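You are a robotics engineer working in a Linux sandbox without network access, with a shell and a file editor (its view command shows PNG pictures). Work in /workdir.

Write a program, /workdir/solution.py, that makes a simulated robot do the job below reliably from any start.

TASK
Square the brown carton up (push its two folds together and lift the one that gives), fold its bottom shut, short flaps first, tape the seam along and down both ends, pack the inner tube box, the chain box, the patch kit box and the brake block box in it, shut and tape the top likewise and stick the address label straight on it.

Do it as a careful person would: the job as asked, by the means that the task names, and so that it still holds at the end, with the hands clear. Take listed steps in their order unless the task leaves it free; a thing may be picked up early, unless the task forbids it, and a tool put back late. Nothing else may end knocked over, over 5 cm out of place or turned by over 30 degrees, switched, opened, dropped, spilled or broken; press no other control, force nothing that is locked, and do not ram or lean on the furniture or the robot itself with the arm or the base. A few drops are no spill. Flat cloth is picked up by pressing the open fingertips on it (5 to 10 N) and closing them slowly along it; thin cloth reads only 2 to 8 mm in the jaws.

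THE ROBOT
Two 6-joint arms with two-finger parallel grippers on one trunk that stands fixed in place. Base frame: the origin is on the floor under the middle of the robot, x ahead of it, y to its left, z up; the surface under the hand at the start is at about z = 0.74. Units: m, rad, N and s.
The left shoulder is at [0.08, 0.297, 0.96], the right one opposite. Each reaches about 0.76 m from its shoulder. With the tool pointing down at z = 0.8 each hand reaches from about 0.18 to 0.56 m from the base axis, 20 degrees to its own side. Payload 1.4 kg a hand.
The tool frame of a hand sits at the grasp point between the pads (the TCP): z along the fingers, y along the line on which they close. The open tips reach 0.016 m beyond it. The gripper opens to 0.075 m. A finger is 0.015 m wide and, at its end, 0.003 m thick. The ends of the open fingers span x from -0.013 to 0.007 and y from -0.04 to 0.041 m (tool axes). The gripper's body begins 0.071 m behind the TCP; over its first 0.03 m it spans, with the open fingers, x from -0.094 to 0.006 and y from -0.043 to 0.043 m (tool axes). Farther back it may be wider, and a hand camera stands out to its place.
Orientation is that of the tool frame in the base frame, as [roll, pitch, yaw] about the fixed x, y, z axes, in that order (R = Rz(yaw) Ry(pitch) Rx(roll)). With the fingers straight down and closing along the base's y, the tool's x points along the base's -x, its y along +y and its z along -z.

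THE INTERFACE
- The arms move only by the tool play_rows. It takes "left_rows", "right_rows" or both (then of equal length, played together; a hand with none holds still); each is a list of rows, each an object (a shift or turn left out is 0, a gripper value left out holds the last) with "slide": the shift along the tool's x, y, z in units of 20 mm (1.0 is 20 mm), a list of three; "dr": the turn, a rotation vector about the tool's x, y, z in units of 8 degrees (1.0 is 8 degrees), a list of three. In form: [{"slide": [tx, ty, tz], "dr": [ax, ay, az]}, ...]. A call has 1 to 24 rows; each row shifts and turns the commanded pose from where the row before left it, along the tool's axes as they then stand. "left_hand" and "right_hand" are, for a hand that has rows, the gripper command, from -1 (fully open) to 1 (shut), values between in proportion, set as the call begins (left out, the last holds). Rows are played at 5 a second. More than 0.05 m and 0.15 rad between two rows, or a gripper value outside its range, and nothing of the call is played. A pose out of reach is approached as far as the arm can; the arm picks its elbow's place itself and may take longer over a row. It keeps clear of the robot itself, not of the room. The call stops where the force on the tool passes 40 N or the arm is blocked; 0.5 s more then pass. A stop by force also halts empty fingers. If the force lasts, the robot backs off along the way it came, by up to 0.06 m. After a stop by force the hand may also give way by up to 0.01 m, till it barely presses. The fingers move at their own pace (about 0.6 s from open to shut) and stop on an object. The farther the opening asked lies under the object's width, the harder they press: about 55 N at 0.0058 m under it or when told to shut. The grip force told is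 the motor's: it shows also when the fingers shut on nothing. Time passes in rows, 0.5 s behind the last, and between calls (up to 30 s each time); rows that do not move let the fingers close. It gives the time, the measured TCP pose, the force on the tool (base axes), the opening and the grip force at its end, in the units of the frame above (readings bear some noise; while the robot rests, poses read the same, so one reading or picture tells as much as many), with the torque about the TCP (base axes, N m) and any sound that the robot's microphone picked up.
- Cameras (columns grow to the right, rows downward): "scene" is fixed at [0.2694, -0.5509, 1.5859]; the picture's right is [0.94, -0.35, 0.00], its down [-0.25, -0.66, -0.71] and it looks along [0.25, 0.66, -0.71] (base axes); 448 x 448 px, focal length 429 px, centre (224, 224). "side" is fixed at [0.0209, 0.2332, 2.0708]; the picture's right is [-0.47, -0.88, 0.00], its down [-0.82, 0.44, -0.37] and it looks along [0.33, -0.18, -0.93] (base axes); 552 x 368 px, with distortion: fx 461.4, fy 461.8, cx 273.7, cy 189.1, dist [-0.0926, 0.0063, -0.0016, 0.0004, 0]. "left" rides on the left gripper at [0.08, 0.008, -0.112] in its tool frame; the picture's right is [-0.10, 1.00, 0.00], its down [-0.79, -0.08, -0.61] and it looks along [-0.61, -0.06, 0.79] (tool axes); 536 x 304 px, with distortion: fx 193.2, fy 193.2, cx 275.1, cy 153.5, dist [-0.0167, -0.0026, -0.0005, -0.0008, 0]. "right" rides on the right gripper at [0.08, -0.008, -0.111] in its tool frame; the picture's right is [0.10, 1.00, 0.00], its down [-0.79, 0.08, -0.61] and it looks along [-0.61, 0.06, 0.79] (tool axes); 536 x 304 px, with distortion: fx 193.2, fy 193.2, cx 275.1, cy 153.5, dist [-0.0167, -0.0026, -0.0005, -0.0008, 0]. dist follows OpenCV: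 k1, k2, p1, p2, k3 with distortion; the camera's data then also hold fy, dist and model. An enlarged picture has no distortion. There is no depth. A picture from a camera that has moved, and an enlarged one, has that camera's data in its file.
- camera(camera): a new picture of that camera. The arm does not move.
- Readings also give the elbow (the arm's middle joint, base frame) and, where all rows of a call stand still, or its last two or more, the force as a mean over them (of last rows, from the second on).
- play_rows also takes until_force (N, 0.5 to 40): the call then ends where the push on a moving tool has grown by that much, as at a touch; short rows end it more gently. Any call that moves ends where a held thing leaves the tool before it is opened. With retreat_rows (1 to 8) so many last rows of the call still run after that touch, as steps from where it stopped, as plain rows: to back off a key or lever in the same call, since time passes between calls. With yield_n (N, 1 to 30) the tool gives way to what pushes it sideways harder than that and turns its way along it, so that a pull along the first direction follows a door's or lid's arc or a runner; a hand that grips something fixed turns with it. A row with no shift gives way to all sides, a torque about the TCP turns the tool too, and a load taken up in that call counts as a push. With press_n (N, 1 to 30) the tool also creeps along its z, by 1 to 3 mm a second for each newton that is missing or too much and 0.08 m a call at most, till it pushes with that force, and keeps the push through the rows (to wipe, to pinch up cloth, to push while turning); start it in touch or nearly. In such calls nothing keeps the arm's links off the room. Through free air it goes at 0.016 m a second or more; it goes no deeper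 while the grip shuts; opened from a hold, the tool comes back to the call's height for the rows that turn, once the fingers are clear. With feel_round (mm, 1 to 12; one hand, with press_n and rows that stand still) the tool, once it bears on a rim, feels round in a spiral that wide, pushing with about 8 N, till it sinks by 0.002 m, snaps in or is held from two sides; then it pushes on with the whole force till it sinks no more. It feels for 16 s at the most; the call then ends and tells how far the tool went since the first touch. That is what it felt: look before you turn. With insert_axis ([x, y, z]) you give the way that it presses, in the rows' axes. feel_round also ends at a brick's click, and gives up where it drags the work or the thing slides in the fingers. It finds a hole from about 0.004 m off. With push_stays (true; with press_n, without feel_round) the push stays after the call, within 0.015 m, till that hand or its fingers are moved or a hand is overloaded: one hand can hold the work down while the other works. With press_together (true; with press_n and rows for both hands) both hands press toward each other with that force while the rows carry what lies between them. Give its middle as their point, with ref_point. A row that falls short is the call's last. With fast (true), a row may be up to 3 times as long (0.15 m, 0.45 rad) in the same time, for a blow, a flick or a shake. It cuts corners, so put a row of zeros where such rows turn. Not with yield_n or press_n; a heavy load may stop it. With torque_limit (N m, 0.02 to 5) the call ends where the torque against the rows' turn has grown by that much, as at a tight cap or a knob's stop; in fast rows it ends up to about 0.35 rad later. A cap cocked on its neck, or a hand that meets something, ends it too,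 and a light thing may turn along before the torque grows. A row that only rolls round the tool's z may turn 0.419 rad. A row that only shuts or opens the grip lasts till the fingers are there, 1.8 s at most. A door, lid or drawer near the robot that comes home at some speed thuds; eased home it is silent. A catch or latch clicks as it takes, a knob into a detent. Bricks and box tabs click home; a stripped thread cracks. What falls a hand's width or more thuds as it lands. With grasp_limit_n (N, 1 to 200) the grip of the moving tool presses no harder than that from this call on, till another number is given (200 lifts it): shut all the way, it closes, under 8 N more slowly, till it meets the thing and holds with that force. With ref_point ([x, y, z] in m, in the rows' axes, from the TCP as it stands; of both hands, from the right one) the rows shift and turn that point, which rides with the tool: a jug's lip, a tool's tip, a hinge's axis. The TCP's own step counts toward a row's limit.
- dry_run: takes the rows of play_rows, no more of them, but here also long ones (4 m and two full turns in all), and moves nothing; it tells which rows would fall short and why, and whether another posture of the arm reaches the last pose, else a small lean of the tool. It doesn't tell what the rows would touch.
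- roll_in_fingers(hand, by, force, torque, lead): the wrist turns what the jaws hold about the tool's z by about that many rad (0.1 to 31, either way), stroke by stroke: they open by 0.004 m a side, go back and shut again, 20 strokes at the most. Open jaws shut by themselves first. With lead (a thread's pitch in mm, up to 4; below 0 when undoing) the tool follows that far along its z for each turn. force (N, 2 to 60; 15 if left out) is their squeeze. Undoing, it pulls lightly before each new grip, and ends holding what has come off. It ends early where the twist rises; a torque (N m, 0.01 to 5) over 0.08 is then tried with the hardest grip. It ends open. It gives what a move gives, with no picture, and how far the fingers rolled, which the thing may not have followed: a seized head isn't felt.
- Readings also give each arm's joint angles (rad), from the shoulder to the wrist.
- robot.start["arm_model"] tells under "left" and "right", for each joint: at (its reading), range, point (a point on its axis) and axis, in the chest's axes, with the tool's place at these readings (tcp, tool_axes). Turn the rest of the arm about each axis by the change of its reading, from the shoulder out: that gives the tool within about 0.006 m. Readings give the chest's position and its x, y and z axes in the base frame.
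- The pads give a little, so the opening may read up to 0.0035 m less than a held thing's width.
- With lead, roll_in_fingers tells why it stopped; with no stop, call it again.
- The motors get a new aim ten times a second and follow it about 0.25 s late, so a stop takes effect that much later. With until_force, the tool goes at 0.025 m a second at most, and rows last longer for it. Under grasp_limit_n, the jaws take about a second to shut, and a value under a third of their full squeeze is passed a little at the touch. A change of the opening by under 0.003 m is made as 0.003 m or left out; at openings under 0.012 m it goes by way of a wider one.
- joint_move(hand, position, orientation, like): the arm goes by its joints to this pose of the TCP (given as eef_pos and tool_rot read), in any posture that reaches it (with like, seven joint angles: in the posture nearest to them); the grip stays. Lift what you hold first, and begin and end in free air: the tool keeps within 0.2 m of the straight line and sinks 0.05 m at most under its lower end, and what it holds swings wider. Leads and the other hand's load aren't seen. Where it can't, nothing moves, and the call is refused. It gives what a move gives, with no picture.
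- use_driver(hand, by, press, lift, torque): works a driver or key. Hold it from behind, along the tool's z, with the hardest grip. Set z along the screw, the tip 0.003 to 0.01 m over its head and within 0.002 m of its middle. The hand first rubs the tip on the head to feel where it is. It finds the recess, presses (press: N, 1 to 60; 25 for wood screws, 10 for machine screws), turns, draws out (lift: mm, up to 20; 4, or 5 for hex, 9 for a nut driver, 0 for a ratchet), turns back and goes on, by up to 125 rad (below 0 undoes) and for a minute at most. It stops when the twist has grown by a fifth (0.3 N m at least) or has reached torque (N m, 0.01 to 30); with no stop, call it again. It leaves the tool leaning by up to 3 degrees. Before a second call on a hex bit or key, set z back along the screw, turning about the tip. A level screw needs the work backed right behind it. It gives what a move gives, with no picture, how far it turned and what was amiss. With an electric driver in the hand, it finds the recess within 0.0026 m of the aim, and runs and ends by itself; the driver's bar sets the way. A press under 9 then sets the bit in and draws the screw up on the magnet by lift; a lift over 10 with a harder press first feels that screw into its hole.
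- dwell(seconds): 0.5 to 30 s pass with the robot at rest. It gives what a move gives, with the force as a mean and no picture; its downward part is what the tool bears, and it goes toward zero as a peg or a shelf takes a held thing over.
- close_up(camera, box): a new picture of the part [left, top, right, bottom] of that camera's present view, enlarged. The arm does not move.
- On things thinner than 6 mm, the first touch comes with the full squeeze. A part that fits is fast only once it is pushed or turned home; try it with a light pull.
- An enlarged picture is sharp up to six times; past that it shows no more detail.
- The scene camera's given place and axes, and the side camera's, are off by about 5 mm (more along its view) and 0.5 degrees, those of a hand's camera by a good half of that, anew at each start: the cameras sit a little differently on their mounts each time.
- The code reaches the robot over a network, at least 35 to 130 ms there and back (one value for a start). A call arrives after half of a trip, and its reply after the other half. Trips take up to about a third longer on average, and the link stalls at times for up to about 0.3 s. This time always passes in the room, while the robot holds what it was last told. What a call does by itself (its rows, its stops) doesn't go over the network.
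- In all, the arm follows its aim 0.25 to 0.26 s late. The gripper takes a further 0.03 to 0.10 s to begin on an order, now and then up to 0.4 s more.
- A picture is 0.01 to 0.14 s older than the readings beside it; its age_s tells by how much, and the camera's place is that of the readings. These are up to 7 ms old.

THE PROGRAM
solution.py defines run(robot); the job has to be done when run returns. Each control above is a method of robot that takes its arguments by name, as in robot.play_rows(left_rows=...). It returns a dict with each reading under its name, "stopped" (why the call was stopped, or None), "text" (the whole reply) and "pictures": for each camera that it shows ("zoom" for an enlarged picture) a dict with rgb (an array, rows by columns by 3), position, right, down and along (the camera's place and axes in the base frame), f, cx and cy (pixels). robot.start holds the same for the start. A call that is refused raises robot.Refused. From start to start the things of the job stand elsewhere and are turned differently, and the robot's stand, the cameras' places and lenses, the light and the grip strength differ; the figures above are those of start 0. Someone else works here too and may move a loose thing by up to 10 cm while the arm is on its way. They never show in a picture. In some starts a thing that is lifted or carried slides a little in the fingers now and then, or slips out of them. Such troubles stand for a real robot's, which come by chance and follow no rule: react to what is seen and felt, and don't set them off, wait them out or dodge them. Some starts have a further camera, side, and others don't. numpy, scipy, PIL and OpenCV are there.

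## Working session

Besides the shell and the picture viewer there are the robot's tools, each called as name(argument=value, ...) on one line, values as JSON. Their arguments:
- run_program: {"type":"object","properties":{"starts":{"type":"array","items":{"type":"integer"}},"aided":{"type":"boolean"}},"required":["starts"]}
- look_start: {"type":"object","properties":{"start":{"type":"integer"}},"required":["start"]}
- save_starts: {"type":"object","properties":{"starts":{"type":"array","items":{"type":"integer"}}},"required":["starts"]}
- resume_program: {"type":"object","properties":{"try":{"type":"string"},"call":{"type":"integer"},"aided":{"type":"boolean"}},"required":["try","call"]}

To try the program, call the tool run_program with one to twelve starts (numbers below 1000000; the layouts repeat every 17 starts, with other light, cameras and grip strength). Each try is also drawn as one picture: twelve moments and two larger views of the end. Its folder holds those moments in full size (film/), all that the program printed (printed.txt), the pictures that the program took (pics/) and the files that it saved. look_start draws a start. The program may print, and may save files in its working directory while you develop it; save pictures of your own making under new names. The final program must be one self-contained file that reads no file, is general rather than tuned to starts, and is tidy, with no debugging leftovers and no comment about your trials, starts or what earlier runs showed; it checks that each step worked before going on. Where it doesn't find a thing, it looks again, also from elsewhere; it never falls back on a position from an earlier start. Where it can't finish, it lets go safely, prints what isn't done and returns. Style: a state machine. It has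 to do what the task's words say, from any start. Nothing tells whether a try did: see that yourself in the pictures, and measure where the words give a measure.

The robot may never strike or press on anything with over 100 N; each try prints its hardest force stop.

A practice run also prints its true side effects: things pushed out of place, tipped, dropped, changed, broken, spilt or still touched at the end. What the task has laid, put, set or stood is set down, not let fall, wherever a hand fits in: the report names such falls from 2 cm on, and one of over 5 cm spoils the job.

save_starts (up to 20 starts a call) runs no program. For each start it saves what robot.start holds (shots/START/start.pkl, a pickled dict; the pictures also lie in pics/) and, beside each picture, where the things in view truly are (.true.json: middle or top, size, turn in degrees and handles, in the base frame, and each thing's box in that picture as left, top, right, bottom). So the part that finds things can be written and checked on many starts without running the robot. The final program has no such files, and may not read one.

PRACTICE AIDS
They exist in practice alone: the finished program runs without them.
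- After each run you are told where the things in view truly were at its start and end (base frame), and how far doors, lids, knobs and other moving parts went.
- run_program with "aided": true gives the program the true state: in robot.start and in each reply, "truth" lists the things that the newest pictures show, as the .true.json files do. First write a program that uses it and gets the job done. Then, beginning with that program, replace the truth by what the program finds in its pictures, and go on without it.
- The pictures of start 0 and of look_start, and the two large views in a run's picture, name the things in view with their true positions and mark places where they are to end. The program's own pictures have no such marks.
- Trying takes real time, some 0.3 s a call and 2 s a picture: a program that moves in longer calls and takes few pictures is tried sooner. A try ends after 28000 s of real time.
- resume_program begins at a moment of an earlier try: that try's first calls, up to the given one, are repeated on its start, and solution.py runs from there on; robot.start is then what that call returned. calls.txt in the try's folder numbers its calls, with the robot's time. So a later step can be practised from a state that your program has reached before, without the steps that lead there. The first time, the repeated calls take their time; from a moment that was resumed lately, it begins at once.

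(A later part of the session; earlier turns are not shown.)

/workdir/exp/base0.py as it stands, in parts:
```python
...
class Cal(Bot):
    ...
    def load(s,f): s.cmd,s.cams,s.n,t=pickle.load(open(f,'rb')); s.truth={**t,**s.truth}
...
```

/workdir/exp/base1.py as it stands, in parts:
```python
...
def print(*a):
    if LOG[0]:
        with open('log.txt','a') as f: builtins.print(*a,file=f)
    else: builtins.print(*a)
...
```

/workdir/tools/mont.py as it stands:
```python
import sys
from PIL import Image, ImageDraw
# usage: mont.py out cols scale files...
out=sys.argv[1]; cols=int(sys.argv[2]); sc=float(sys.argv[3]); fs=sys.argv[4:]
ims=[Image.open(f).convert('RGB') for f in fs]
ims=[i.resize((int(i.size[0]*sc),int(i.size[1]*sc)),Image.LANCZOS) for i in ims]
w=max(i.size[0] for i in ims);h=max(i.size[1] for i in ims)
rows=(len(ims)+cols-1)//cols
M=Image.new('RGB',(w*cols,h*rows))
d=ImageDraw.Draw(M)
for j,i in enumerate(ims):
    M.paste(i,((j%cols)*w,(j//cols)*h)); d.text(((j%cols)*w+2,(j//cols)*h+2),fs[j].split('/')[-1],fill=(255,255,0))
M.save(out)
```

```bash
cd /workdir; cat src/00_head.py src/10_arm.py src/20_things.py
```

```text
"""Squares up, folds, tapes, packs and labels a carton with two soft-jointed arms.

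The file has five layers: arm geometry, models of the things on the table, posture
planning and motion, vision, and the state machine that does the job.
"""
from collections import namedtuple

import cv2
import numpy as np
from scipy.optimize import least_squares
from scipy.spatial.transform import Rotation

DEG = np.pi / 180
TABLE = 0.74
AHEAD, LEFT, UP = np.eye(3)
ZERO = np.zeros(3)
DOWN = np.diag([-1.0, 1.0, -1.0])


class Trouble(Exception):
    """A step did not work out; the state machine decides what to do next."""


def vec(*parts):
    return np.array(parts, float)


def norm(v):
    return np.linalg.norm(v, axis=-1)


def unit(v):
    return v / norm(v)[..., None]


def dot(a, b):
    return np.sum(a * b, axis=-1)


def rotation(vector):
    vector = np.asarray(vector, float)
    return Rotation.from_rotvec(vector.reshape(-1, 3)).as_matrix().reshape(vector.shape + (3,))


def rotation_vector(matrix):
    return Rotation.from_matrix(matrix).as_rotvec()


def turn(axis, degrees):
    return rotation(np.asarray(degrees, float)[..., None] * DEG * axis)


def heading(degrees):
    return turn(UP, degrees) @ AHEAD


def bearing(v):
    return np.arctan2(v[1], v[0]) / DEG


def wrap(degrees, period=360):
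    return (degrees + period / 2) % period - period / 2


def axes_from(z, x):
    """The right-handed frame with this z axis and an x axis as near to x as can be."""
    z = unit(z)
    x = unit(x - z * dot(z, x)[..., None])
    return np.stack(np.broadcast_arrays(x, np.cross(z, x), z), -1)


def grid(*ranges):
    """Every combination of the ranges, as one flat array for each."""
    return [part.ravel() for part in np.meshgrid(*ranges, indexing='ij')]


# ---------------------------------------------------------------- arm geometry

LOWER = vec(-2.58, -1.536, 0.035, -1.536, -1.536, -2.059)
UPPER = vec(2.58, 2.059, 3.054, 1.536, 1.536, 2.059)
UPPER_ARM, FOREARM, ELBOW_SET, WRIST_LINK = 0.264, 0.2523, 0.2402, 0.0741
WRIST_TO_TCP = vec(0.044, 0, 0.1662)
STIFFNESS = vec(250, 200, 200, 10, 11, 10)           # of the servos, N m / rad
FRICTION = vec(1.2, 2.0, 2.0, 0.3, 0.2, 0.2)         # N m
SAG = vec(0, 0.0004, 0.0014, 0.006, 0.006, 0)        # give that the motors cannot read, rad / N m
LEAD = vec(0.1, 0.25, 0.2, 0.9, 0.7, 0.7) * DEG      # command ahead of a moving joint, for friction
OPEN = 0.075
TIP = vec(0, 0, 0.016)
TIP_CORNERS = np.array([[x, y, 0.016] for x in (0.006, -0.010) for y in (-0.003, 0.003)])

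# Spheres (x, y, z, radius) that fill the hand, in tool axes; a finger's y counts from its pad.
FINGER_SPHERES = np.array([
    [0.002, 0.004, -0.004, 0.005], [-0.022, 0.003, -0.004, 0.005],
    [-0.002, 0.009, -0.024, 0.010], [-0.025, 0.008, -0.024, 0.009], [-0.043, 0.004, -0.024, 0.006],
    [-0.006, 0.013, -0.044, 0.014], [-0.035, 0.013, -0.044, 0.014], [-0.063, 0.005, -0.044, 0.007],
    [-0.010, 0.018, -0.060, 0.018], [-0.040, 0.018, -0.060, 0.018], [-0.080, 0.008, -0.062, 0.012]])
HAND_SPHERES = np.array(
    [[x, y, -0.086, 0.019] for x in (-0.078, -0.044, -0.01) for y in (-0.026, 0.026)]
    + [[-0.044, 0, -0.12, 0.036], [-0.044, 0, -0.166, 0.036],
       [0.01, 0, -0.112, 0.012], [0.04, 0, -0.112, 0.012], [0.082, 0, -0.116, 0.022]])
LINK_RADII = vec(0.034, 0.034, 0.036, 0.042, 0.035, 0.035, 0.035, 0.05, 0.045)

Chain = namedtuple('Chain', 'position axes joint_axes joint_points')
Aim = namedtuple('Aim', 'point axes at force', defaults=(ZERO, ZERO))
Aim.__doc__ = 'The tool point `at` is to lie at `point`, and push there with `force`.'


class Arm:
    """One arm: its kinematics, how its readings are off, and what it was last told."""

    def __init__(self, name):
        self.name = name
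        self.side = 1 if name == 'left' else -1
        self.base = vec(0.06, 0.3 * self.side, 0.96)
        self.offset = np.zeros(6)       # true joint angles less their readings
        self.shift = np.zeros(3)        # true place of the arm less its nominal one
        self.mount = np.zeros(6)        # shift and turn of the hand camera on its mount
        self.opening = OPEN
        self.cargo = np.zeros((0, 4))   # spheres of what the hand carries, in tool axes
        self.weight = (0.0, ZERO)       # its weight and centre
        self.read = self.sent = self.wanted = self.aim = None
        self.lead = np.zeros(6)
        self.trim = np.zeros(6)

    def chain(self, q):
        """Forward kinematics of the nominal arm, for any stack of joint vectors."""
        q = np.moveaxis(q, -1, 0)[..., None]
        out = np.cos(q[0]) * AHEAD + np.sin(q[0]) * LEFT
        across = np.cross(UP, out)

        def ray(angle):
            return out * np.sin(angle) + UP * np.cos(angle)

        shoulder = self.base + 0.02 * out
        elbow = shoulder + UPPER_ARM * ray(q[1])
        cuff = elbow + FOREARM * ray(q[1] + q[2] - ELBOW_SET)
        link = ray(q[1] + q[2] + q[3])
        wrist = cuff + WRIST_LINK * link
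        under = np.cross(across, link)
        z = link * np.cos(q[4]) + across * np.sin(q[4])
        x = under * np.cos(q[5]) + np.cross(z, under) * np.sin(q[5])
        axes = np.stack([x, np.cross(z, x), z], -1)
        return Chain(wrist + axes @ WRIST_TO_TCP, axes,
                     np.stack([UP + 0 * out, across, across, across, -under, z], -2),
                     np.stack([self.base + 0 * out, shoulder, elbow, cuff, wrist, wrist], -2))

    def joints(self, position, axes):
        """Inverse kinematics of the nominal arm; out of reach, the elbow comes out straight."""
        reach = position - axes @ WRIST_TO_TCP - self.base
        out = unit(reach * vec(1, 1, 0))
        across = np.cross(UP, out)
        x, z = axes[..., 0], axes[..., 2]
        pitch = (np.arctan2(dot(z, out), z[..., 2]) + 0.5) % (2 * np.pi) - 0.5
        link = out * np.sin(pitch)[..., None] + UP * np.cos(pitch)[..., None]
        under = np.cross(across, link)
        cuff = reach - WRIST_LINK * link
        far, high = dot(cuff, out) - 0.02, cuff[..., 2]
        bend = np.arccos(np.clip(
            (far ** 2 + high ** 2 - UPPER_ARM ** 2 - FOREARM ** 2) / (2 * UPPER_ARM * FOREARM), -1, 1))
        shoulder = np.arctan2(far, high) - np.arctan2(FOREARM * np.sin(bend), UPPER_ARM + FOREARM * np.cos(bend))
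        return np.stack([np.arctan2(out[..., 1], out[..., 0]), shoulder, bend + ELBOW_SET,
                         pitch - shoulder - bend - ELBOW_SET, np.arcsin(np.clip(dot(z, across), -1, 1)),
                         np.arctan2(dot(np.cross(under, x), z), dot(under, x))], -1)

    def weight_torque(self, q):
        """The torque of the arm's own weight on each joint."""
        chain = self.chain(q)
        _, shoulder, elbow, cuff, wrist, _ = np.moveaxis(chain.joint_points, -2, 0)
        z = chain.axes[..., 2]
        centres = np.stack([shoulder, (shoulder + elbow) / 2, (elbow + cuff) / 2,
                            wrist + 0.05 * chain.joint_axes[..., 4, :], wrist + 0.03 * z, wrist + 0.09 * z], -2)
        beyond = np.triu(np.ones((6, 6))) * vec(0, 1.47, 0.98, 0.47, 0.35, 0.6) * 9.81
        moment = beyond @ centres - beyond.sum(1)[:, None] * chain.joint_points
        return dot(chain.joint_axes, np.cross(UP, moment))

    def true_joints(self, reading):
        return reading + self.offset + SAG * self.weight_torque(reading)

    def reading_for(self, q):
        return q - self.offset - SAG * self.weight_torque(q)

    def solve(self, aim):
        return self.joints(aim.point - dot(aim.axes, aim.at[..., None, :]) - self.shift, aim.axes)

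    def aim_of(self, q, at=ZERO):
        chain = self.chain(q)
        return Aim(chain.position + self.shift + chain.axes @ at, chain.axes, at)

    def measured(self, at=ZERO):
        """Where a tool point truly is now."""
        return self.aim_of(self.true_joints(self.read), at)

    def levers(self, q, at):
        """Rows: how a tool point moves with each joint; also the torque of a push there."""
        chain = self.chain(q)
        point = chain.position + dot(chain.axes, at[..., None, :])
        return np.cross(chain.joint_axes, point[..., None, :] - chain.joint_points)

    def load_torque(self, q):
        return self.levers(q, self.weight[1]) @ (self.weight[0] * UP)

    def command_for(self, aim):
        """The joint command under which the servos hold this aim, its push and the load."""
        q = self.solve(aim)
        torque = dot(self.levers(q, aim.at), aim.force[..., None, :]) + self.load_torque(q)
        return self.reading_for(q) + torque * (1 / STIFFNESS + SAG)

    def push(self, at=TIP):
        """The force with which a tool point pushes, from how far the joints trail their command."""
        q = self.true_joints(self.read)
        torque = STIFFNESS * (self.sent - self.read) - self.load_torque(q)
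        return np.linalg.lstsq(self.levers(q, at) / FRICTION[:, None], torque / FRICTION, rcond=None)[0]

    def spheres(self, q, opening=None):
        """Centres and radii of spheres that fill the arm, the hand and its cargo."""
        gap = vec(0, (self.opening if opening is None else opening) / 2, 0, 0)
        hand = np.vstack([FINGER_SPHERES + gap, (FINGER_SPHERES + gap) * vec(1, -1, 1, 1), HAND_SPHERES, self.cargo])
        chain = self.chain(q)
        _, shoulder, elbow, cuff, wrist, _ = np.moveaxis(chain.joint_points, -2, 0)
        motor = chain.joint_axes[..., 4, :]
        links = [wrist + 0.035 * motor, wrist + 0.065 * motor, (wrist + cuff) / 2 + 0.03 * motor]
        links += [cuff + (elbow - cuff) * part for part in (0, 0.25, 0.5, 0.75, 1)] + [(shoulder + elbow) / 2]
        centres = chain.position[..., None, :] + hand[:, :3] @ np.swapaxes(chain.axes, -1, -2)
        return np.concatenate([centres, np.stack(links, -2)], -2) + self.shift, np.r_[hand[:, 3], LINK_RADII]


def joint_slack(command):
    """How far a joint command stays from the nearest stop or from a straight elbow."""
    return np.minimum(np.minimum(command - LOWER, UPPER - command).min(-1), command[..., 2] - ELBOW_SET - 0.2)


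# ---------------------------------------------------------------- the things on the table

Block = namedtuple('Block', 'centre axes half margin', defaults=(0.0,))

BOARD = 0.0035                  # thickness of the card
LENGTH, WIDTH = 0.22, 0.16      # of the carton, inside
FLAP = 0.0795
SHORT_SIDES, LONG_SIDES = (0, 2), (1, 3)
TOP, BOTTOM = 1, -1


class Carton:
    """Four walls hinged into a tube, with a flap at both ends of each.

    Its x axis runs along the long walls and its z axis from bottom to top. The sides are
    numbered round z from the short wall at +x. The corner angle is 0 when flat, 90 when square.
    """

    def __init__(self, centre, axes, corner, flaps=None):
        self.centre, self.axes, self.corner = centre, axes, corner
        self.flaps = dict(flaps or {(side, end): 0.0 for side in range(4) for end in (TOP, BOTTOM)})

    def changed(self, centre=None, axes=None, corner=None, flaps=()):
        return Carton(self.centre if centre is None else centre, self.axes if axes is None else axes,
                      self.corner if corner is None else corner, {**self.flaps, **dict(flaps)})

    def wall(self, side):
        """A wall as a block whose x axis points outward and whose z axis points to the top."""
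        slant = heading(180 - self.corner)
        if side in SHORT_SIDES:
            middle, out, half = LENGTH / 2 * AHEAD, np.cross(slant, UP), vec(BOARD / 2, WIDTH / 2, 0.047)
        else:
            middle, out, half = WIDTH / 2 * slant, LEFT, vec(BOARD / 2, LENGTH / 2, 0.0507)
        sign = 1 if side < 2 else -1
        return Block(self.centre + sign * self.axes @ (middle + BOARD / 2 * out),
                     self.axes @ axes_from(UP, sign * out), half)

    def hinge(self, side, end):
        wall = self.wall(side)
        return wall.centre + end * wall.half[2] * wall.axes[:, 2]

    def flap(self, side, end, angle=None):
        """A flap as a block whose x axis points out of its outer face and whose z axis to its free edge."""
        wall = self.wall(side)
        axes = axes_from(end * wall.axes[:, 2], wall.axes[:, 0])
        axes = axes @ turn(LEFT, -(self.flaps[side, end] if angle is None else angle))
        return Block(self.hinge(side, end) + (FLAP / 2 + 0.001) * axes[:, 2], axes,
                     vec(BOARD / 2, wall.half[1] - 0.002, FLAP / 2))

    def blocks(self):
        return [self.wall(side) for side in range(4)] + [self.flap(*key) for key in self.flaps]
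```

```bash
cd /workdir; cat src/30_plan.py src/40_motion.py exp/dev.py tools/mk.sh tools/res.sh
```

```text
# ---------------------------------------------------------------- posture planning

def clearance(centres, radii, blocks, others=None):
    """The least gap, less each block's margin, from a stack of sphere sets to blocks and other spheres."""
    least = np.full(centres.shape[:-2], 1.0)
    flat = centres.reshape(-1, 3).astype(np.float32)
    for block in blocks:
        outside = np.abs((flat - np.float32(block.centre)) @ np.float32(block.axes)) - np.float32(block.half)
        x, y, z = outside.T
        gap = np.sqrt(np.maximum(x, 0) ** 2 + np.maximum(y, 0) ** 2 + np.maximum(z, 0) ** 2)
        gap += np.minimum(np.maximum(np.maximum(x, y), z), 0)
        least = np.minimum(least, (gap.reshape(centres.shape[:-1]) - radii).min(-1) - block.margin)
    if others is not None:
        places, sizes = np.float32(others[0]), np.float32(others[1])
        square = dot(flat, flat)[:, None] - 2 * flat @ places.T + dot(places, places)
        gap = (np.sqrt(np.maximum(square, 0)) - sizes).min(-1)
        least = np.minimum(least, (gap.reshape(centres.shape[:-1]) - radii).min(-1) - ARM_MARGIN)
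    return least


def all_attitudes():
    """Tool frames spread over every direction from straight down to a little over level."""
    frames = []
    for lean in range(0, 106, 15):
        count = max(1, round(24 * np.sin(lean * DEG)))
        toward, roll = grid(np.arange(count) * 360 / count, np.arange(0, 360, 20))
        frames.append(turn(UP, toward) @ turn(LEFT, -lean) @ turn(UP, roll) @ DOWN)
    return np.concatenate(frames)


ARM_MARGIN = 0.012
ATTITUDES = all_attitudes()
UNFIT = 50.0    # a plan that costs this much breaks a joint stop or runs into something

Stage = namedtuple('Stage', 'aims blocks cost others', defaults=(0.0, None))
Stage.__doc__ = 'One waypoint: a stack of aims to choose from, the obstacles then, and a cost for each aim.'


def touch_aims(point, direction, attitudes=ATTITUDES, force=0.0):
    """Aims that put the leading corner of the shut fingertips on a point, pushing along a direction."""
    corner = TIP_CORNERS[np.argmax(direction @ attitudes @ TIP_CORNERS.T, -1)]
    return Aim(point, attitudes, corner, force * direction)


def pick(aims, index):
    count = max(len(aims.axes) if aims.axes.ndim == 3 else 1, len(np.atleast_2d(aims.point)))
    return Aim(*(np.broadcast_to(part, (count,) + shape)[index]
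                 for part, shape in zip(aims, ((3,), (3, 3), (3,), (3,)))))


def posture_costs(arm, stage, opening=None):
    """The joints for each aim of a stage, and a cost that grows near stops and obstacles."""
    q = np.atleast_2d(arm.solve(stage.aims))
    slack = np.atleast_1d(joint_slack(arm.command_for(stage.aims)))
    cost = 15 * np.maximum(0.3 - slack, 0) ** 2 + UNFIT * (slack < 0.03) + stage.cost
    worth = np.argsort(cost)[:max(20, np.sum(cost < UNFIT))]
    gap = np.full(len(q), -0.05)
    gap[worth] = clearance(*arm.spheres(q[worth], opening), stage.blocks, stage.others)
    return q, cost + 4000 * np.maximum(0.015 - gap, 0) ** 2 + UNFIT * (gap < 0)


def choose(arm, stages, opening=None, rigid=False):
    """The cheapest smooth run of aims, one from each stage (if rigid, the same one), and its cost."""
    solved = [posture_costs(arm, stage, opening) for stage in stages]
    if rigid:
        costs = np.array(np.broadcast_arrays(*(cost for _, cost in solved)))
        total = costs.max(0) + costs.mean(0)
        return [pick(stage.aims, total.argmin()) for stage in stages], total.min()
    kept = [np.argsort(cost)[:400] for _, cost in solved]
    total, came_from = solved[0][1][kept[0]], []
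    for i in range(1, len(stages)):
        before, after = solved[i - 1][0][kept[i - 1]], solved[i][0][kept[i]]
        change = dot(before, before)[:, None] - 2 * before @ after.T + dot(after, after)
        options = total[:, None] + 3 * change + 6 * change ** 2
        came_from.append(options.argmin(0))
        total = options.min(0) + solved[i][1][kept[i]]
    route = [total.argmin()]
    for links in came_from[::-1]:
        route.insert(0, links[route[0]])
    return [pick(stage.aims, keep[i]) for stage, keep, i in zip(stages, kept, route)], total.min()


def find_route(arm, start, goal, blocks, others):
    """Joint vectors that lead through free air from one posture to another."""
    def room(q):
        return clearance(*arm.spheres(q), blocks, others)

    def squeeze(a, b):
        """How far the straight way in joint space cuts into the room that it ought to keep."""
        a, b = np.broadcast_arrays(a, b)
        part = np.linspace(0, 1, 17)
        gaps = room(a[..., None, :] + (b - a)[..., None, :] * part[:, None])
        span = norm(b - a)[..., None]
        needed = np.minimum(0.012, np.minimum(gaps[..., :1] + 0.01 * span * part,
                                              gaps[..., -1:] + 0.01 * span * (1 - part)) - 0.002)
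        return np.maximum(needed - gaps, 0).max(-1)

    if squeeze(start, goal) == 0:
        return [goal]
    scale = vec(2, 2, 2, 1, 1, 0.5)
    random = np.random.default_rng(0)
    for spread in (0.35, 0.7, 1.1):
        stops = start + (goal - start) * random.random((500, 1)) + random.normal(0, spread, (500, 6)) / scale
        stops = stops[joint_slack(arm.reading_for(stops)) > 0.1]
        stops = stops[(room(stops) > 0.025) & (stops[:, 1:4].sum(1) > 0.3)]
        stops = stops[np.argsort(norm((stops - start) * scale) + norm((stops - goal) * scale))[:120]]
        from_start, to_goal = squeeze(start, stops) == 0, squeeze(stops, goal) == 0
        if np.any(from_start & to_goal):
            return [stops[from_start & to_goal][0], goal]
        for first in stops[from_start][:12]:
            seconds = stops[to_goal][:25]
            for second in seconds[squeeze(first, seconds) == 0] if len(seconds) else ():
                return [first, second, goal]
    raise Trouble(f'the {arm.name} arm has no free way')


# ---------------------------------------------------------------- motion

def shifted(aim, shift, force=ZERO):
    return aim._replace(point=aim.point + shift, force=force)


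def blend(a, b, part):
    """The aim that lies this part of the way from a to b, with b's tool point going straight."""
    start = a.point + a.axes @ (b.at - a.at)
    return Aim(start + (b.point - start) * part, a.axes @ rotation(rotation_vector(a.axes.T @ b.axes) * part),
               b.at, a.force + (b.force - a.force) * part)


class Hands:
    """Turns aims in true coordinates into rows for the robot, and keeps track of the replies."""

    def __init__(self, robot):
        self.robot = robot
        self.left, self.right = self.arms = Arm('left'), Arm('right')
        self.reply = None
        self.note(robot.start)
        for arm in self.arms:
            self.restart(arm)

    def other(self, arm):
        return self.right if arm is self.left else self.left

    def note(self, reply):
        self.reply = reply
        for arm in self.arms:
            axes = Rotation.from_euler('xyz', reply[arm.name + '_tool_rot']).as_matrix()
            arm.read = arm.joints(np.array(reply[arm.name + '_eef_pos']), axes)

    def width(self, arm):
        return self.reply[arm.name + '_gripper_width']

    @staticmethod
    def restart(arm):
        """Take the measured pose as the commanded one, as the robot does after a stop."""
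        arm.sent = arm.wanted = arm.read
        arm.aim = arm.measured()
        arm.lead, arm.trim = np.zeros(6), np.zeros(6)

    @staticmethod
    def row(arm, aim):
        """The row that takes an arm on to the next aim."""
        wanted = arm.command_for(aim)
        arm.trim = arm.trim * np.exp(-np.abs(wanted + arm.trim - arm.wanted).max() / 0.5)
        wanted = wanted + arm.trim
        arm.lead = np.clip(arm.lead + 5 * (wanted - arm.wanted), -LEAD, LEAD)
        sent = np.clip(wanted + arm.lead, LOWER + 0.01, UPPER - 0.01)
        old, new = arm.chain(arm.sent), arm.chain(sent)
        arm.aim, arm.wanted, arm.sent = aim, wanted, sent
        return {'slide': ((new.position - old.position) @ old.axes / 0.02).tolist(),
                'dr': (rotation_vector(old.axes.T @ new.axes) / (8 * DEG)).tolist()}

    def move(self, paths, step=0.025, grip=None, rest=0, **options):
        """Take the arms through their aims side by side, at most `step` metres a row."""
        grip = grip or {}
        paths = {arm: path if isinstance(path, list) else [path] for arm, path in paths.items()}
        paths = {**{arm: [arm.aim] for arm in grip}, **paths}
        ways = {arm: [arm.aim] for arm in paths}
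        for i in range(max(map(len, paths.values()))):
            goals = {arm: path[min(i, len(path) - 1)] for arm, path in paths.items()}
            count = 1
            for arm, goal in goals.items():
                old = arm.chain(arm.command_for(ways[arm][-1]) if i else arm.sent)
                new = arm.chain(arm.command_for(goal) + (0 if i else arm.trim + arm.lead))
                angle = norm(rotation_vector(old.axes.T @ new.axes))
                count = max(count, int(np.ceil(max(norm(new.position - old.position) / step,
                                                   angle / min(0.1, 7 * step)))))
            for arm, goal in goals.items():
                ways[arm] += [blend(ways[arm][-1], goal, k / count) for k in range(1, count + 1)]
        ways = {arm: way[1:] + way[-1:] * rest for arm, way in ways.items()}
        for arm, opening in grip.items():
            arm.opening = opening
            options[arm.name + '_hand'] = float(np.clip(1 - 2 * opening / OPEN, -1, 1))
        for first in range(0, max(map(len, ways.values())), 24):
            rows = {arm.name + '_rows': [self.row(arm, aim) for aim in way[first:first + 24]]
                    for arm, way in ways.items()}
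            try:
                self.note(self.robot.play_rows(**rows, **options))
                fault = self.reply['stopped'] or ('out of reach' in self.reply['text'] and 'out of reach')
            except self.robot.Refused as refusal:
                fault = refusal
            if fault:
                for arm in ways:
                    self.restart(arm)
                raise Trouble(f'a move was cut short: {fault}')

    def settle(self, *arms, within=0.0015, tries=3):
        """Trim away what friction has left between the aim and the tool, except along its push."""
        for _ in range(tries):
            unsettled = []
            for arm in arms:
                q = arm.solve(arm.aim)
                levers = arm.levers(q, arm.aim.at)
                error = q - arm.true_joints(arm.read) + SAG * (levers @ arm.aim.force + arm.load_torque(q))
                if arm.aim.force.any():
                    along = levers @ arm.aim.force
                    error -= along / STIFFNESS * (along @ error) / (along @ (along / STIFFNESS))
                if norm(error @ levers) > within or np.abs(error).max() > 10 * within:
                    arm.trim = arm.trim + 0.8 * np.clip(error, -0.04, 0.04)
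                    unsettled.append(arm)
            if not unsettled:
                return
            self.move({arm: arm.aim for arm in unsettled})

    def spheres_of_other(self, arm):
        other = self.other(arm)
        return other.spheres(other.true_joints(other.read))

    def travel(self, arm, goal, blocks, opening=None):
        """Take one arm through free air to an aim."""
        q, path = arm.solve(arm.aim), []
        for stop in find_route(arm, q, arm.solve(goal), blocks, self.spheres_of_other(arm)):
            count = int(np.ceil(np.abs(stop - q).max() / 0.25 + 1e-9))
            path += [arm.aim_of(q + (stop - q) * k / count) for k in range(1, count + 1)]
            q = stop
        self.move({arm: path[:-1] + [goal]}, step=0.04, grip=None if opening is None else {arm: opening})


# ---- dev helpers
import pickle, builtins, traceback, time
np.set_printoptions(precision=3, suppress=True, linewidth=170)
def log(*a):
    with open('log.txt','a') as f: builtins.print(*a,file=f)
class Spy:
    def __init__(s,robot,n=0):
        s.r=robot; s.start=robot.start; s.Refused=robot.Refused; s.n=n; s.truth={}; s.now={}; s.see(robot.start)
    def see(s,r):
        if r.get('truth'): s.now={t['name']:t for t in r['truth']}; s.truth.update(s.now)
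    def __getattr__(s,name):
        def f(**k):
            s.n+=1
            try: r=getattr(s.r,name)(**k)
            except s.Refused as e: log('   #%d refused'%s.n,e); raise
            s.see(r)
            known=('time_s','left_','right_','chest','left joints','right joints','stops so far','hardest press','stopped')
            ex=[l for l in r['text'].split('\n') if l and not l.startswith(known) and 'times; it has' not in l and l!='taken']
            if (ex or r['stopped']) and name!='dry_run': log('   #%d'%s.n,r['stopped'],ex)
            return r
        return f
NAMES=('left','back','right','front')
def true_carton(T,C):
    th=C.corner; fl={}
    for n in('left','right'):
        if 'brown carton %s wall'%n in T: th=T['brown carton %s wall'%n]['now']
    if 'brown carton back wall' in T: th=180-T['brown carton back wall']['now']
    for i,n in enumerate(NAMES):
        for e,en in((TOP,'top'),(BOTTOM,'bottom')):
            t=T.get('brown carton %s %s flap'%(n,en))
            if t: fl[i,e]=t['now']
    mk=lambda x:C.changed(x[:3],rotation(x[3:])@C.axes,th,fl)
    def res(x):
        c=mk(x); o=[]
        for i,n in enumerate(NAMES):
            t=T.get('brown carton'+('' if n=='front' else ' %s wall'%n))
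            if t: o+=list(c.wall(i).centre-t['centre'])
            for e,en in((TOP,'top'),(BOTTOM,'bottom')):
                t=T.get('brown carton %s %s flap'%(n,en))
                if t: o+=list(c.hinge(i,e)-t['pivot'])
        return np.r_[o,1e-4*x[3:],1e-4*(x[:3]-C.centre)]
    best=None
    for x0 in(ZERO,vec(0,1.5,0),vec(0,-1.5,0),vec(3,0,0),vec(0,0,3)):
        r=least_squares(res,np.r_[C.centre,x0])
        if best is None or r.cost<best.cost: best=r
        if r.cost<1e-4: break
    return mk(best.x)
def cstr(C): return '%s yaw %.0f z %s th %.0f '%(C.centre,bearing(C.axes[:,0]),C.axes[:,2].round(2),C.corner)+' '.join('%s%d=%.0f'%('TB'[e<0],i,a) for (i,e),a in C.flaps.items() if abs(a)>2)
def astr(H,arm):
    m=arm.measured(arm.aim.at)
    return '%s %s err %s dq %s F %s w %.4f'%(arm.name[0],m.point,np.round((m.point-arm.aim.point)*1e3).astype(int),((arm.sent-arm.read)/DEG).round(1),arm.push(arm.aim.at).round(1),H.width(arm))
class Dev:
    "experiment context"
    def __init__(s,robot,state):
        d=pickle.load(open(state,'rb')); s.robot=Spy(robot,d['n'])
        if 'H' in d: s.__dict__.update(d); s.H.robot=s.robot; s.robot.truth={**d['truth'],**s.robot.truth}
        else:
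            s.H=Hands(s.robot); s.cams=d['cams']; s.C=Carton(d['C'][0],d['C'][1],d['C'][2]/DEG); s.robot.truth={**d['truth'],**s.robot.truth}
            CAL={'right':(vec(-.6,-.1,-.1,-1.2,2.1,-1.2)*DEG,vec(-.002,-.002,0)),'left':(vec(.6,.1,-.2,2.9,-1.3,-1.4)*DEG,vec(.014,.004,0))}
            for a in s.H.arms:
                a.offset,a.shift=CAL[a.name]; s.H.restart(a); a.sent=a.wanted=a.joints(*d['sent'][a.name]); a.opening=s.H.width(a)
    def save(s):
        r=s.robot; s.H.robot=None; d={k:v for k,v in s.__dict__.items() if k!='robot'}; d.update(n=r.n,truth=r.truth)
        pickle.dump(d,open('state%d.pkl'%r.n,'wb')); s.H.robot=r; log('saved',r.n)
    def tell(s,tag='',*arms):
        s.C=true_carton(s.robot.now,s.C); log('#%d'%s.robot.n,tag,cstr(s.C))
        for a in arms: log('      ',astr(s.H,a))
        for n,t in s.robot.now.items():
            if not any(k in n for k in('carton','box','label','gun','sheet')): log('    ',{k:v for k,v in t.items() if 'box' not in k})
        return s.C
    def zoom(s,c,X,size):
        if c not in s.cams or c in('left','right'): s.cams[c]=s.robot.camera(camera=c)['pictures'][c]
        p=s.cams[c]; d=X-p['position']; z=d@p['along']; u=vec(p['cx']+p['f']*(d@p['right'])/z,p['cy']+p['f']*(d@p['down'])/z); H,W=p['rgb'].shape[:2]
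        half=min(H/2,size/2*p['f']/z); hw=half*W/H; u[0]=np.clip(u[0],hw,W-hw); u[1]=np.clip(u[1],half,H-half)
        return s.robot.close_up(camera=c,box=[int(u[0]-hw),int(u[1]-half),int(u[0]+hw),int(u[1]+half)])['pictures']['zoom']
    def look(s,X=None,size=.45):
        for c in('scene','side'): s.zoom(c,s.C.centre+.04*UP if X is None else X,size)
    def room(s,gun=True):
        I=np.eye(3); T=s.robot.truth
        B=[Block(vec(.7,0,.64),I,vec(.5,1,.1),.003),Block(vec(-.1,0,.45),I,vec(.235,.42,.45),.015),Block(vec(.4,.57,1),I,vec(1,.1,1),.03),Block(vec(.8,-.12,.9),I,vec(.16,.22,.17),.01)]
        for n,t in T.items():
            if n.endswith(' box') or 'feeder' in n or (gun and 'gun' in n): B.append(Block(vec(*t['centre']),turn(UP,t['yaw']),vec(*t['size'])/2,.005))
        return B
#!/bin/bash
cd /workdir; cat src/*.py exp/dev.py "$@" > solution.py; python3 -m py_compile solution.py
#!/bin/bash
cd /workdir; L=$(tools/last.sh); rm -f view/a.png; echo $L; cat $L/log.txt; tail -5 $L/printed.txt; python3 tools/mont.py view/a.png ${1:-3} ${2:-1} $(ls $L/pics/*.png 2>/dev/null | grep -v /000_) 2>/dev/null
```

```bash
cd /workdir; ls runs | tail -8; ls runs/041_start14 runs/041_start14/film; cat tools/mock.py; cat exp/lib1.py | head -80; cat exp/lay.py
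```

```text
036_start14
037_start14
038_start14
039_start14
040_start14
041_start14
042_start14
042_start3
runs/041_start14:
calls.txt
film
film.png
log.txt
printed.txt
solution.py
state93.pkl

runs/041_start14/film:
00_145s.png
01_145s.png
02_152s.png
03_152s.png
04_152s.png
05_162s.png
06_162s.png
07_170s.png
08_170s.png
09_170s.png
10_172s.png
11_172s.png
import sys,os; sys.path.insert(0,'/workdir'); os.chdir('/tmp')
import solution as S
from solution import *
class R: start={}
def call(s,name,**k):
    s.n+=1; s.last=dict(s.last)
    for h in s.sent:
        s.last[h+'_eef_pos']=s.sent[h][0]; s.last[h+'_tool_rot']=Rot.from_matrix(s.sent[h][1]).as_euler('xyz')
    s.last['stopped']=None; return s.last
Bot.call=call
for n in('look','zoom','show','carton','save','cam'): setattr(Bot,n,lambda *a,**k:None)
S.gunshow=lambda *a:None
S.print=builtins.print
if len(sys.argv)>1: R.start=pickle.load(open('/workdir/shots/%s/start.pkl'%sys.argv[1],'rb'))
run(R()); builtins.print('mock ok')
from scipy.optimize import least_squares
UP=V(0,0,1)
SIDES=('left','back','right','front')
class Carton:
    def __init__(s,p,R,th): s.p,s.R,s.th=p,R,th; s.flap={}
    def side(s,n):
        "centre of inner face, outward normal, half height"
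        d=V(-np.cos(s.th),np.sin(s.th),0); k=1 if n in('left','back') else -1
        c,o,h=(V(.11,0,0),V(d[1],-d[0],0),.047) if n in('left','right') else (.08*d,V(0,1,0),.0507)
        return s.p+s.R@c*k,s.R@o*k,h
    def hinge(s,n,end):
        c,o,h=s.side(n); up=s.R[:,2]*(1 if end=='top' else -1); return c+.00175*o+h*up,o,up
    def on(s,n,end,a,r,off=0,along=0):
        p,o,up=s.hinge(n,end); d=up*np.cos(a*D)-o*np.sin(a*D); m=o*np.cos(a*D)+up*np.sin(a*D)
        return p+r*d+(off+.00175)*m+along*np.cross(up,o)
def fitC(b):
    T={t['name']:t for t in b.last['truth']}; C=getattr(b,'C',None)
    C=Carton(*C[:3]) if C else Carton(V(.4,-.1,.82),np.array([[0,0,1.],[1,0,0],[0,1,0]]),90*D); R0=C.R
    for n in('left','right'):
        if 'brown carton %s wall'%n in T: C.th=T['brown carton %s wall'%n]['now']*D
    def res(x):
        C.p=x[:3]; C.R=rv(x[3:])@R0; o=[]
        for n in SIDES:
            t=T.get('brown carton'+('' if n=='front' else ' %s wall'%n)); c,m,h=C.side(n)
            if t: o+=list(c+.00175*m-t['centre'])
            for e in('top','bottom'):
                t=T.get('brown carton %s %s flap'%(n,e))
                if t: o+=list(C.hinge(n,e)[0]-t['pivot'])
        return np.r_[o,1e-4*x[3:]]
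    res(least_squares(res,np.r_[C.p,0,0,0]).x); b.C=(C.p,C.R,C.th); return C
def tell(b,tag=''):
    C=fitC(b); t={v['name']:v for v in b.last.get('truth',[])}
    print('#%d'%b.n,tag,C.p.round(3),'yaw %.0f'%(np.arctan2(C.R[1,0],C.R[0,0])/D),'z',C.R[:,2].round(2),'th %.1f'%(C.th/D),' '.join(sorted(n.split()[3][0].upper()+n[13]+'=%g'%v['now'] for n,v in t.items() if 'flap' in n and abs(v['now'])>1.5)))
    return C
def poke(n,t,pit,roll):
    "tool leaning t from the wall plane into direction n (horizontal), pit about n"
    n=unit(n); dn=unit(-UP+n*n[2]); z=n*np.sin(t*D)+dn*np.cos(t*D)
    return rv(n*pit*D)@frame(z,np.cross(n,dn))@Rz(roll*D)
def margin(h,ws): return min(ik(h,w[0],w[1])[1] for w in ws)
def best(h,fn,*grids):
    import itertools
    k=max(itertools.product(*grids),key=lambda k:min(.15,margin(h,fn(*k)))-1e-4*sum(g.index(v) for g,v in zip(grids,k))); print('best',h,k,round(margin(h,fn(*k)),2)); return k
def jgo(b,**k):
    "joint-space transit"
    for h in('left','right'):
        if h in k:
            q0=ik(h,*b.cmd[h])[0]; q1=ik(h,*k[h][:2])[0]; k[h]=[fk(h,q0+(q1-q0)*f)[:2] for f in np.linspace(0,1,9)[1:]]
    b.go(**k)
def gofrom(self,b): pass
ROLLER=V(.1415,-.0495,0)
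def gunframe(u,al):
    x=-u*np.cos(al*D)-UP*np.sin(al*D); y=UP*np.cos(al*D)-u*np.sin(al*D); return np.c_[x,y,np.cross(x,y)]
def gunw(b,roller,G,F=(0,0,0)):
    gp,gR=b.grip
    return V(*roller)+G@(gp-ROLLER),G@gR,(V(*F),gR.T@(ROLLER-gp))
def gunshow(b,tag=''):
    p,R=b.pose('right'); gp,gR=b.grip; G=R@gR.T; o=p-G@gp
    t=[t for t in b.last['truth'] if 'gun' in t['name']]
    print('#%d'%b.n,tag,'roller',(o+G@ROLLER).round(3),'z',G[:,2].round(2),'dq',(b.dq('right')/D).round(1),'F',np.round(b.last['right_force']).astype(int),'slip',[np.round(G.T@(V(*x)-o-G@m)*1e3).astype(int) for x,m in((t[0]['centre'],V(0,0,0)),(t[0]['handles'][0],V(-.093,-.017,0)))] if t else None)
    for t in b.last['truth']:
        if not any(k in t['name'] for k in('carton','box','label','gun','sheet')): print('    ',t)
HS=(('left',1),('right',-1))
def wallw(s,c,yaw,half,gap,F,pit,roll,dz=0,t=42):
    n=-s*V(np.cos(yaw*D),np.sin(yaw*D),0); return tip(c-n*(half+.005+gap)+dz*UP,poke(n,t,pit,roll),n*F)
def yawof(v): return np.arctan2(v[1],v[0])/D
def chain(h,sets):
    "DP over candidate lists"
    Q=[];Cs=[]
    for ws in sets:
        r=[ik(h,w[0],w[1]) for w in ws]; Q.append(np.array([x[0] for x in r])); m=np.array([x[1] for x in r]); Cs.append(20*np.clip(.3-m,0,9)**2+100*(m<.06))
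    c=Cs[0]; back=[]
    for i in range(1,len(sets)):
        T=c[:,None]+((Q[i-1][:,None]-Q[i][None])**2).sum(-1); back.append(T.argmin(0)); c=T.min(0)+Cs[i]
    j=[c.argmin()]
    for bk in back[::-1]: j.append(bk[j[-1]])
    j=j[::-1]; print('chain',h,round(c.min(),2),j); return j
import json,glob,numpy as np,cv2,pickle
def things(s):
    T={}
    for f in sorted(glob.glob(f'/workdir/shots/{s}/pics/*.true.json')):
        for t in json.load(open(f))['things']: T[t['name']]=t
    return T
if __name__=='__main__':
    import sys; sys.path.insert(0,'exp')
    from base1 import proj
    ims=[]
    for s in range(17):
        T=things(s); c=T.get('brown carton',{})
        st=pickle.load(open(f'shots/{s}/start.pkl','rb'))
        print(s,c.get('centre'),c.get('yaw'),'label',T.get('address label',{}).get('centre'),T.get('address label',{}).get('yaw'),'side' in st['pictures'],np.round(st['pictures']['scene']['position'],2),np.round(st['left_eef_pos'],2),np.round(st['right_eef_pos'],2))
        y,x=np.meshgrid(np.arange(.6,-.7,-1/280),np.arange(.85,0,-1/280))
        p=st['pictures'].get('side',st['pictures']['scene']); p={k:(np.array(v) if isinstance(v,list) else v) for k,v in p.items()}
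        m=proj(p,np.stack([x,y,0*x+.745],-1)).astype(np.float32)
        im=cv2.remap(p['rgb'],m[...,0],m[...,1],cv2.INTER_LINEAR); cv2.putText(im,str(s),(2,15),0,.5,(255,255,0))
        for yy in(.3,0,-.3): cv2.circle(im,(int((.6-yy)*280),int((.85-.06)*280)),3,(0,255,0),-1)
        ims.append(im)
    ims+=[0*im]*3
    cv2.imwrite('view/a.png',np.vstack([np.hstack(ims[i:i+5]) for i in range(0,20,5)])[...,::-1])
```

View /workdir/start0/pics/000_scene.png

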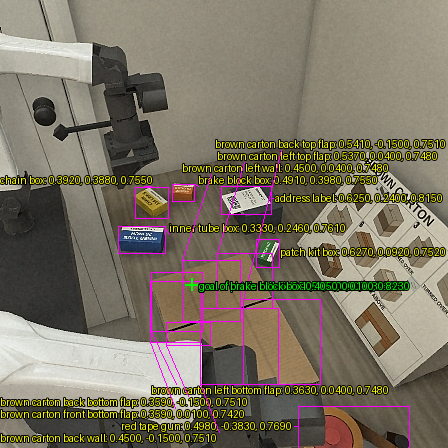

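```bash
cd /workdir; python3 tools/mont.py view/a.png 2 1 runs/041_start14/film/10_172s.png runs/041_start14/film/11_172s.png; ls runs/00*/pics | head -40; cat runs/041_start14/printed.txt | tail -5; python3 - <<'E'
import pickle
d=pickle.load(open('runs/041_start14/state93.pkl','rb'))
print(d.keys())
for n,t in d['truth'].items(): print({k:v for k,v in t.items() if k!='box'})
E
```

```text
runs/002_start3/pics:
000_left.json
000_left.png
000_right.json
000_right.png
000_scene.json
000_scene.png
000_side.json
000_side.png
001_zoom.json
001_zoom.png
002_zoom.json
002_zoom.png
003_zoom.json
003_zoom.png
004_zoom.json
004_zoom.png
005_zoom.json
005_zoom.png
006_zoom.json
006_zoom.png
007_side.json
007_side.png

runs/003_start6/pics:
000_left.json
000_left.png
000_right.json
000_right.png
000_scene.json
000_scene.png
000_side.json
000_side.png
001_zoom.json
001_zoom.png
002_zoom.json
002_zoom.png
003_zoom.json
003_zoom.png
004_zoom.json
dict_keys(['last', 'truth', 'n', 'data', 'cmd', 'bias', 'load', 'sent', 'cams', 'C'])
{'name': 'brown carton', 'centre': [0.315, -0.101, 0.871], 'size': [0.22, 0.101, 0.004], 'yaw': -53.0, 'tilt': 90, 'foot_top_z': [0.821, 0.922]}
{'name': 'inner tube box', 'centre': [0.32, 0.155, 0.761], 'size': [0.11, 0.052, 0.042], 'yaw': 2.0, 'tilt': 0, 'foot_top_z': [0.74, 0.782]}
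{'name': 'brown carton inside', 'top': [0.38, -0.052, 0.916], 'size': [0.208, 0.148], 'yaw': -53.0}
{'name': 'chain box', 'centre': [0.298, 0.248, 0.755], 'size': [0.088, 0.054, 0.03], 'yaw': 59.0, 'tilt': 0, 'foot_top_z': [0.74, 0.77]}
{'name': 'patch kit box', 'centre': [0.45, 0.15, 0.752], 'size': [0.068, 0.04, 0.024], 'yaw': -93.0, 'tilt': 0, 'foot_top_z': [0.74, 0.764]}
{'name': 'brake block box', 'centre': [0.423, 0.265, 0.755], 'size': [0.06, 0.042, 0.03], 'yaw': -76.0, 'tilt': 0, 'foot_top_z': [0.74, 0.77]}
{'name': 'address label', 'centre': [0.575, 0.19, 0.815], 'size': [0.076, 0.114, 0.0], 'yaw': -90.0, 'tilt': 0, 'foot_top_z': [0.814, 0.816]}
{'name': 'brown carton left bottom flap', 'centre': [0.321, 0.023, 0.959], 'handles': [[0.345, 0.033, 0.991]], 'moves': 'turns', 'axis': [0.91, 0.42, 0.0], 'pivot': [0.321, 0.023, 0.918], 'now': -0.0, 'shut_open': [90.0, 0.0]}
{'name': 'brown carton front bottom flap', 'centre': [0.315, -0.101, 0.963], 'handles': [[0.293, -0.073, 0.995]], 'moves': 'turns', 'axis': [-0.61, 0.79, 0.0], 'pivot': [0.315, -0.101, 0.922], 'now': 0.3, 'shut_open': [90.0, 0.0]}
{'name': 'brown carton back bottom flap', 'centre': [0.463, -0.031, 0.963], 'handles': [[0.485, -0.06, 0.995]], 'moves': 'turns', 'axis': [0.61, -0.79, 0.0], 'pivot': [0.463, -0.031, 0.922], 'now': -0.0, 'shut_open': [90.0, 0.0]}
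{'name': 'brown carton left wall', 'centre': [0.321, 0.023, 0.871], 'moves': 'turns', 'axis': [0.0, 0.0, 1.0], 'pivot': [0.395, 0.055, 0.871], 'now': 77.4, 'shut_open': [90.0, 0.0]}
{'name': 'brown carton right bottom flap', 'centre': [0.457, -0.155, 0.959], 'handles': [[0.433, -0.166, 0.991]], 'moves': 'turns', 'axis': [-0.91, -0.42, 0.0], 'pivot': [0.457, -0.155, 0.918], 'now': 0.1, 'shut_open': [90.0, 0.0]}
{'name': 'brown carton back wall', 'centre': [0.463, -0.031, 0.871], 'moves': 'turns', 'axis': [0.0, 0.0, 1.0], 'pivot': [0.528, -0.12, 0.871], 'now': 102.6, 'shut_open': [90.0, 0.0]}
{'name': 'brown carton right wall', 'centre': [0.457, -0.155, 0.871], 'moves': 'turns', 'axis': [0.0, 0.0, 1.0], 'pivot': [0.383, -0.188, 0.871], 'now': 77.4, 'shut_open': [90.0, 0.0]}
{'name': 'brown carton left top flap', 'centre': [0.321, 0.023, 0.784], 'handles': [[0.321, 0.023, 0.752]], 'moves': 'turns', 'axis': [-0.91, -0.42, 0.0], 'pivot': [0.321, 0.023, 0.825], 'now': 0.0, 'shut_open': [90.0, 0.0]}
{'name': 'brown carton front top flap', 'centre': [0.504, -0.118, 0.742], 'handles': [[0.536, -0.119, 0.742]], 'moves': 'turns', 'axis': [-0.03, -1.0, 0.0], 'pivot': [0.463, -0.117, 0.742], 'now': 0.0, 'shut_open': [90.0, 0.0]}
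{'name': 'red tape gun', 'centre': [0.448, -0.433, 0.769], 'size': [0.307, 0.125, 0.058], 'yaw': 5.0, 'tilt': 0, 'foot_top_z': [0.74, 0.798], 'handles': [[0.357, -0.458, 0.769]]}
{'name': 'brown carton right top flap', 'centre': [0.457, -0.155, 0.784], 'handles': [[0.457, -0.156, 0.752]], 'moves': 'turns', 'axis': [0.91, 0.42, 0.0], 'pivot': [0.457, -0.155, 0.825], 'now': -0.0, 'shut_open': [90.0, 0.0]}
{'name': 'brown carton back top flap', 'centre': [0.501, -0.131, 0.905], 'handles': [[0.533, -0.132, 0.905]], 'moves': 'turns', 'axis': [0.03, 1.0, 0.0], 'pivot': [0.46, -0.13, 0.905], 'now': 0.0, 'shut_open': [90.0, 0.0]}
```

View /workdir/view/a.png

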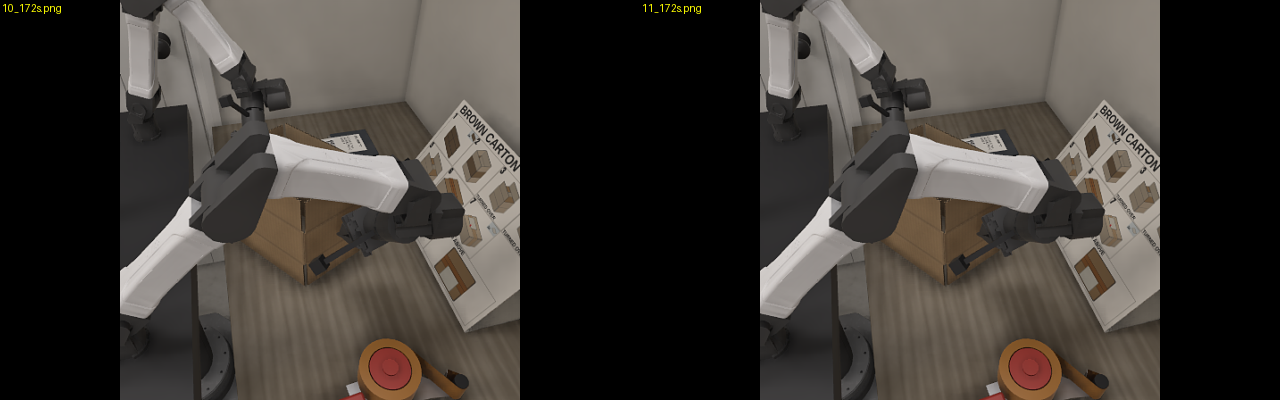

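```bash
cd /workdir; ls view | head -50; python3 tools/mont.py view/a.png 3 1 runs/002_start3/pics/00[1-3]_zoom.png
```

```text
a.png
b.png
scene_0.png
scene_9.png
side_0.png
side_9.png
```

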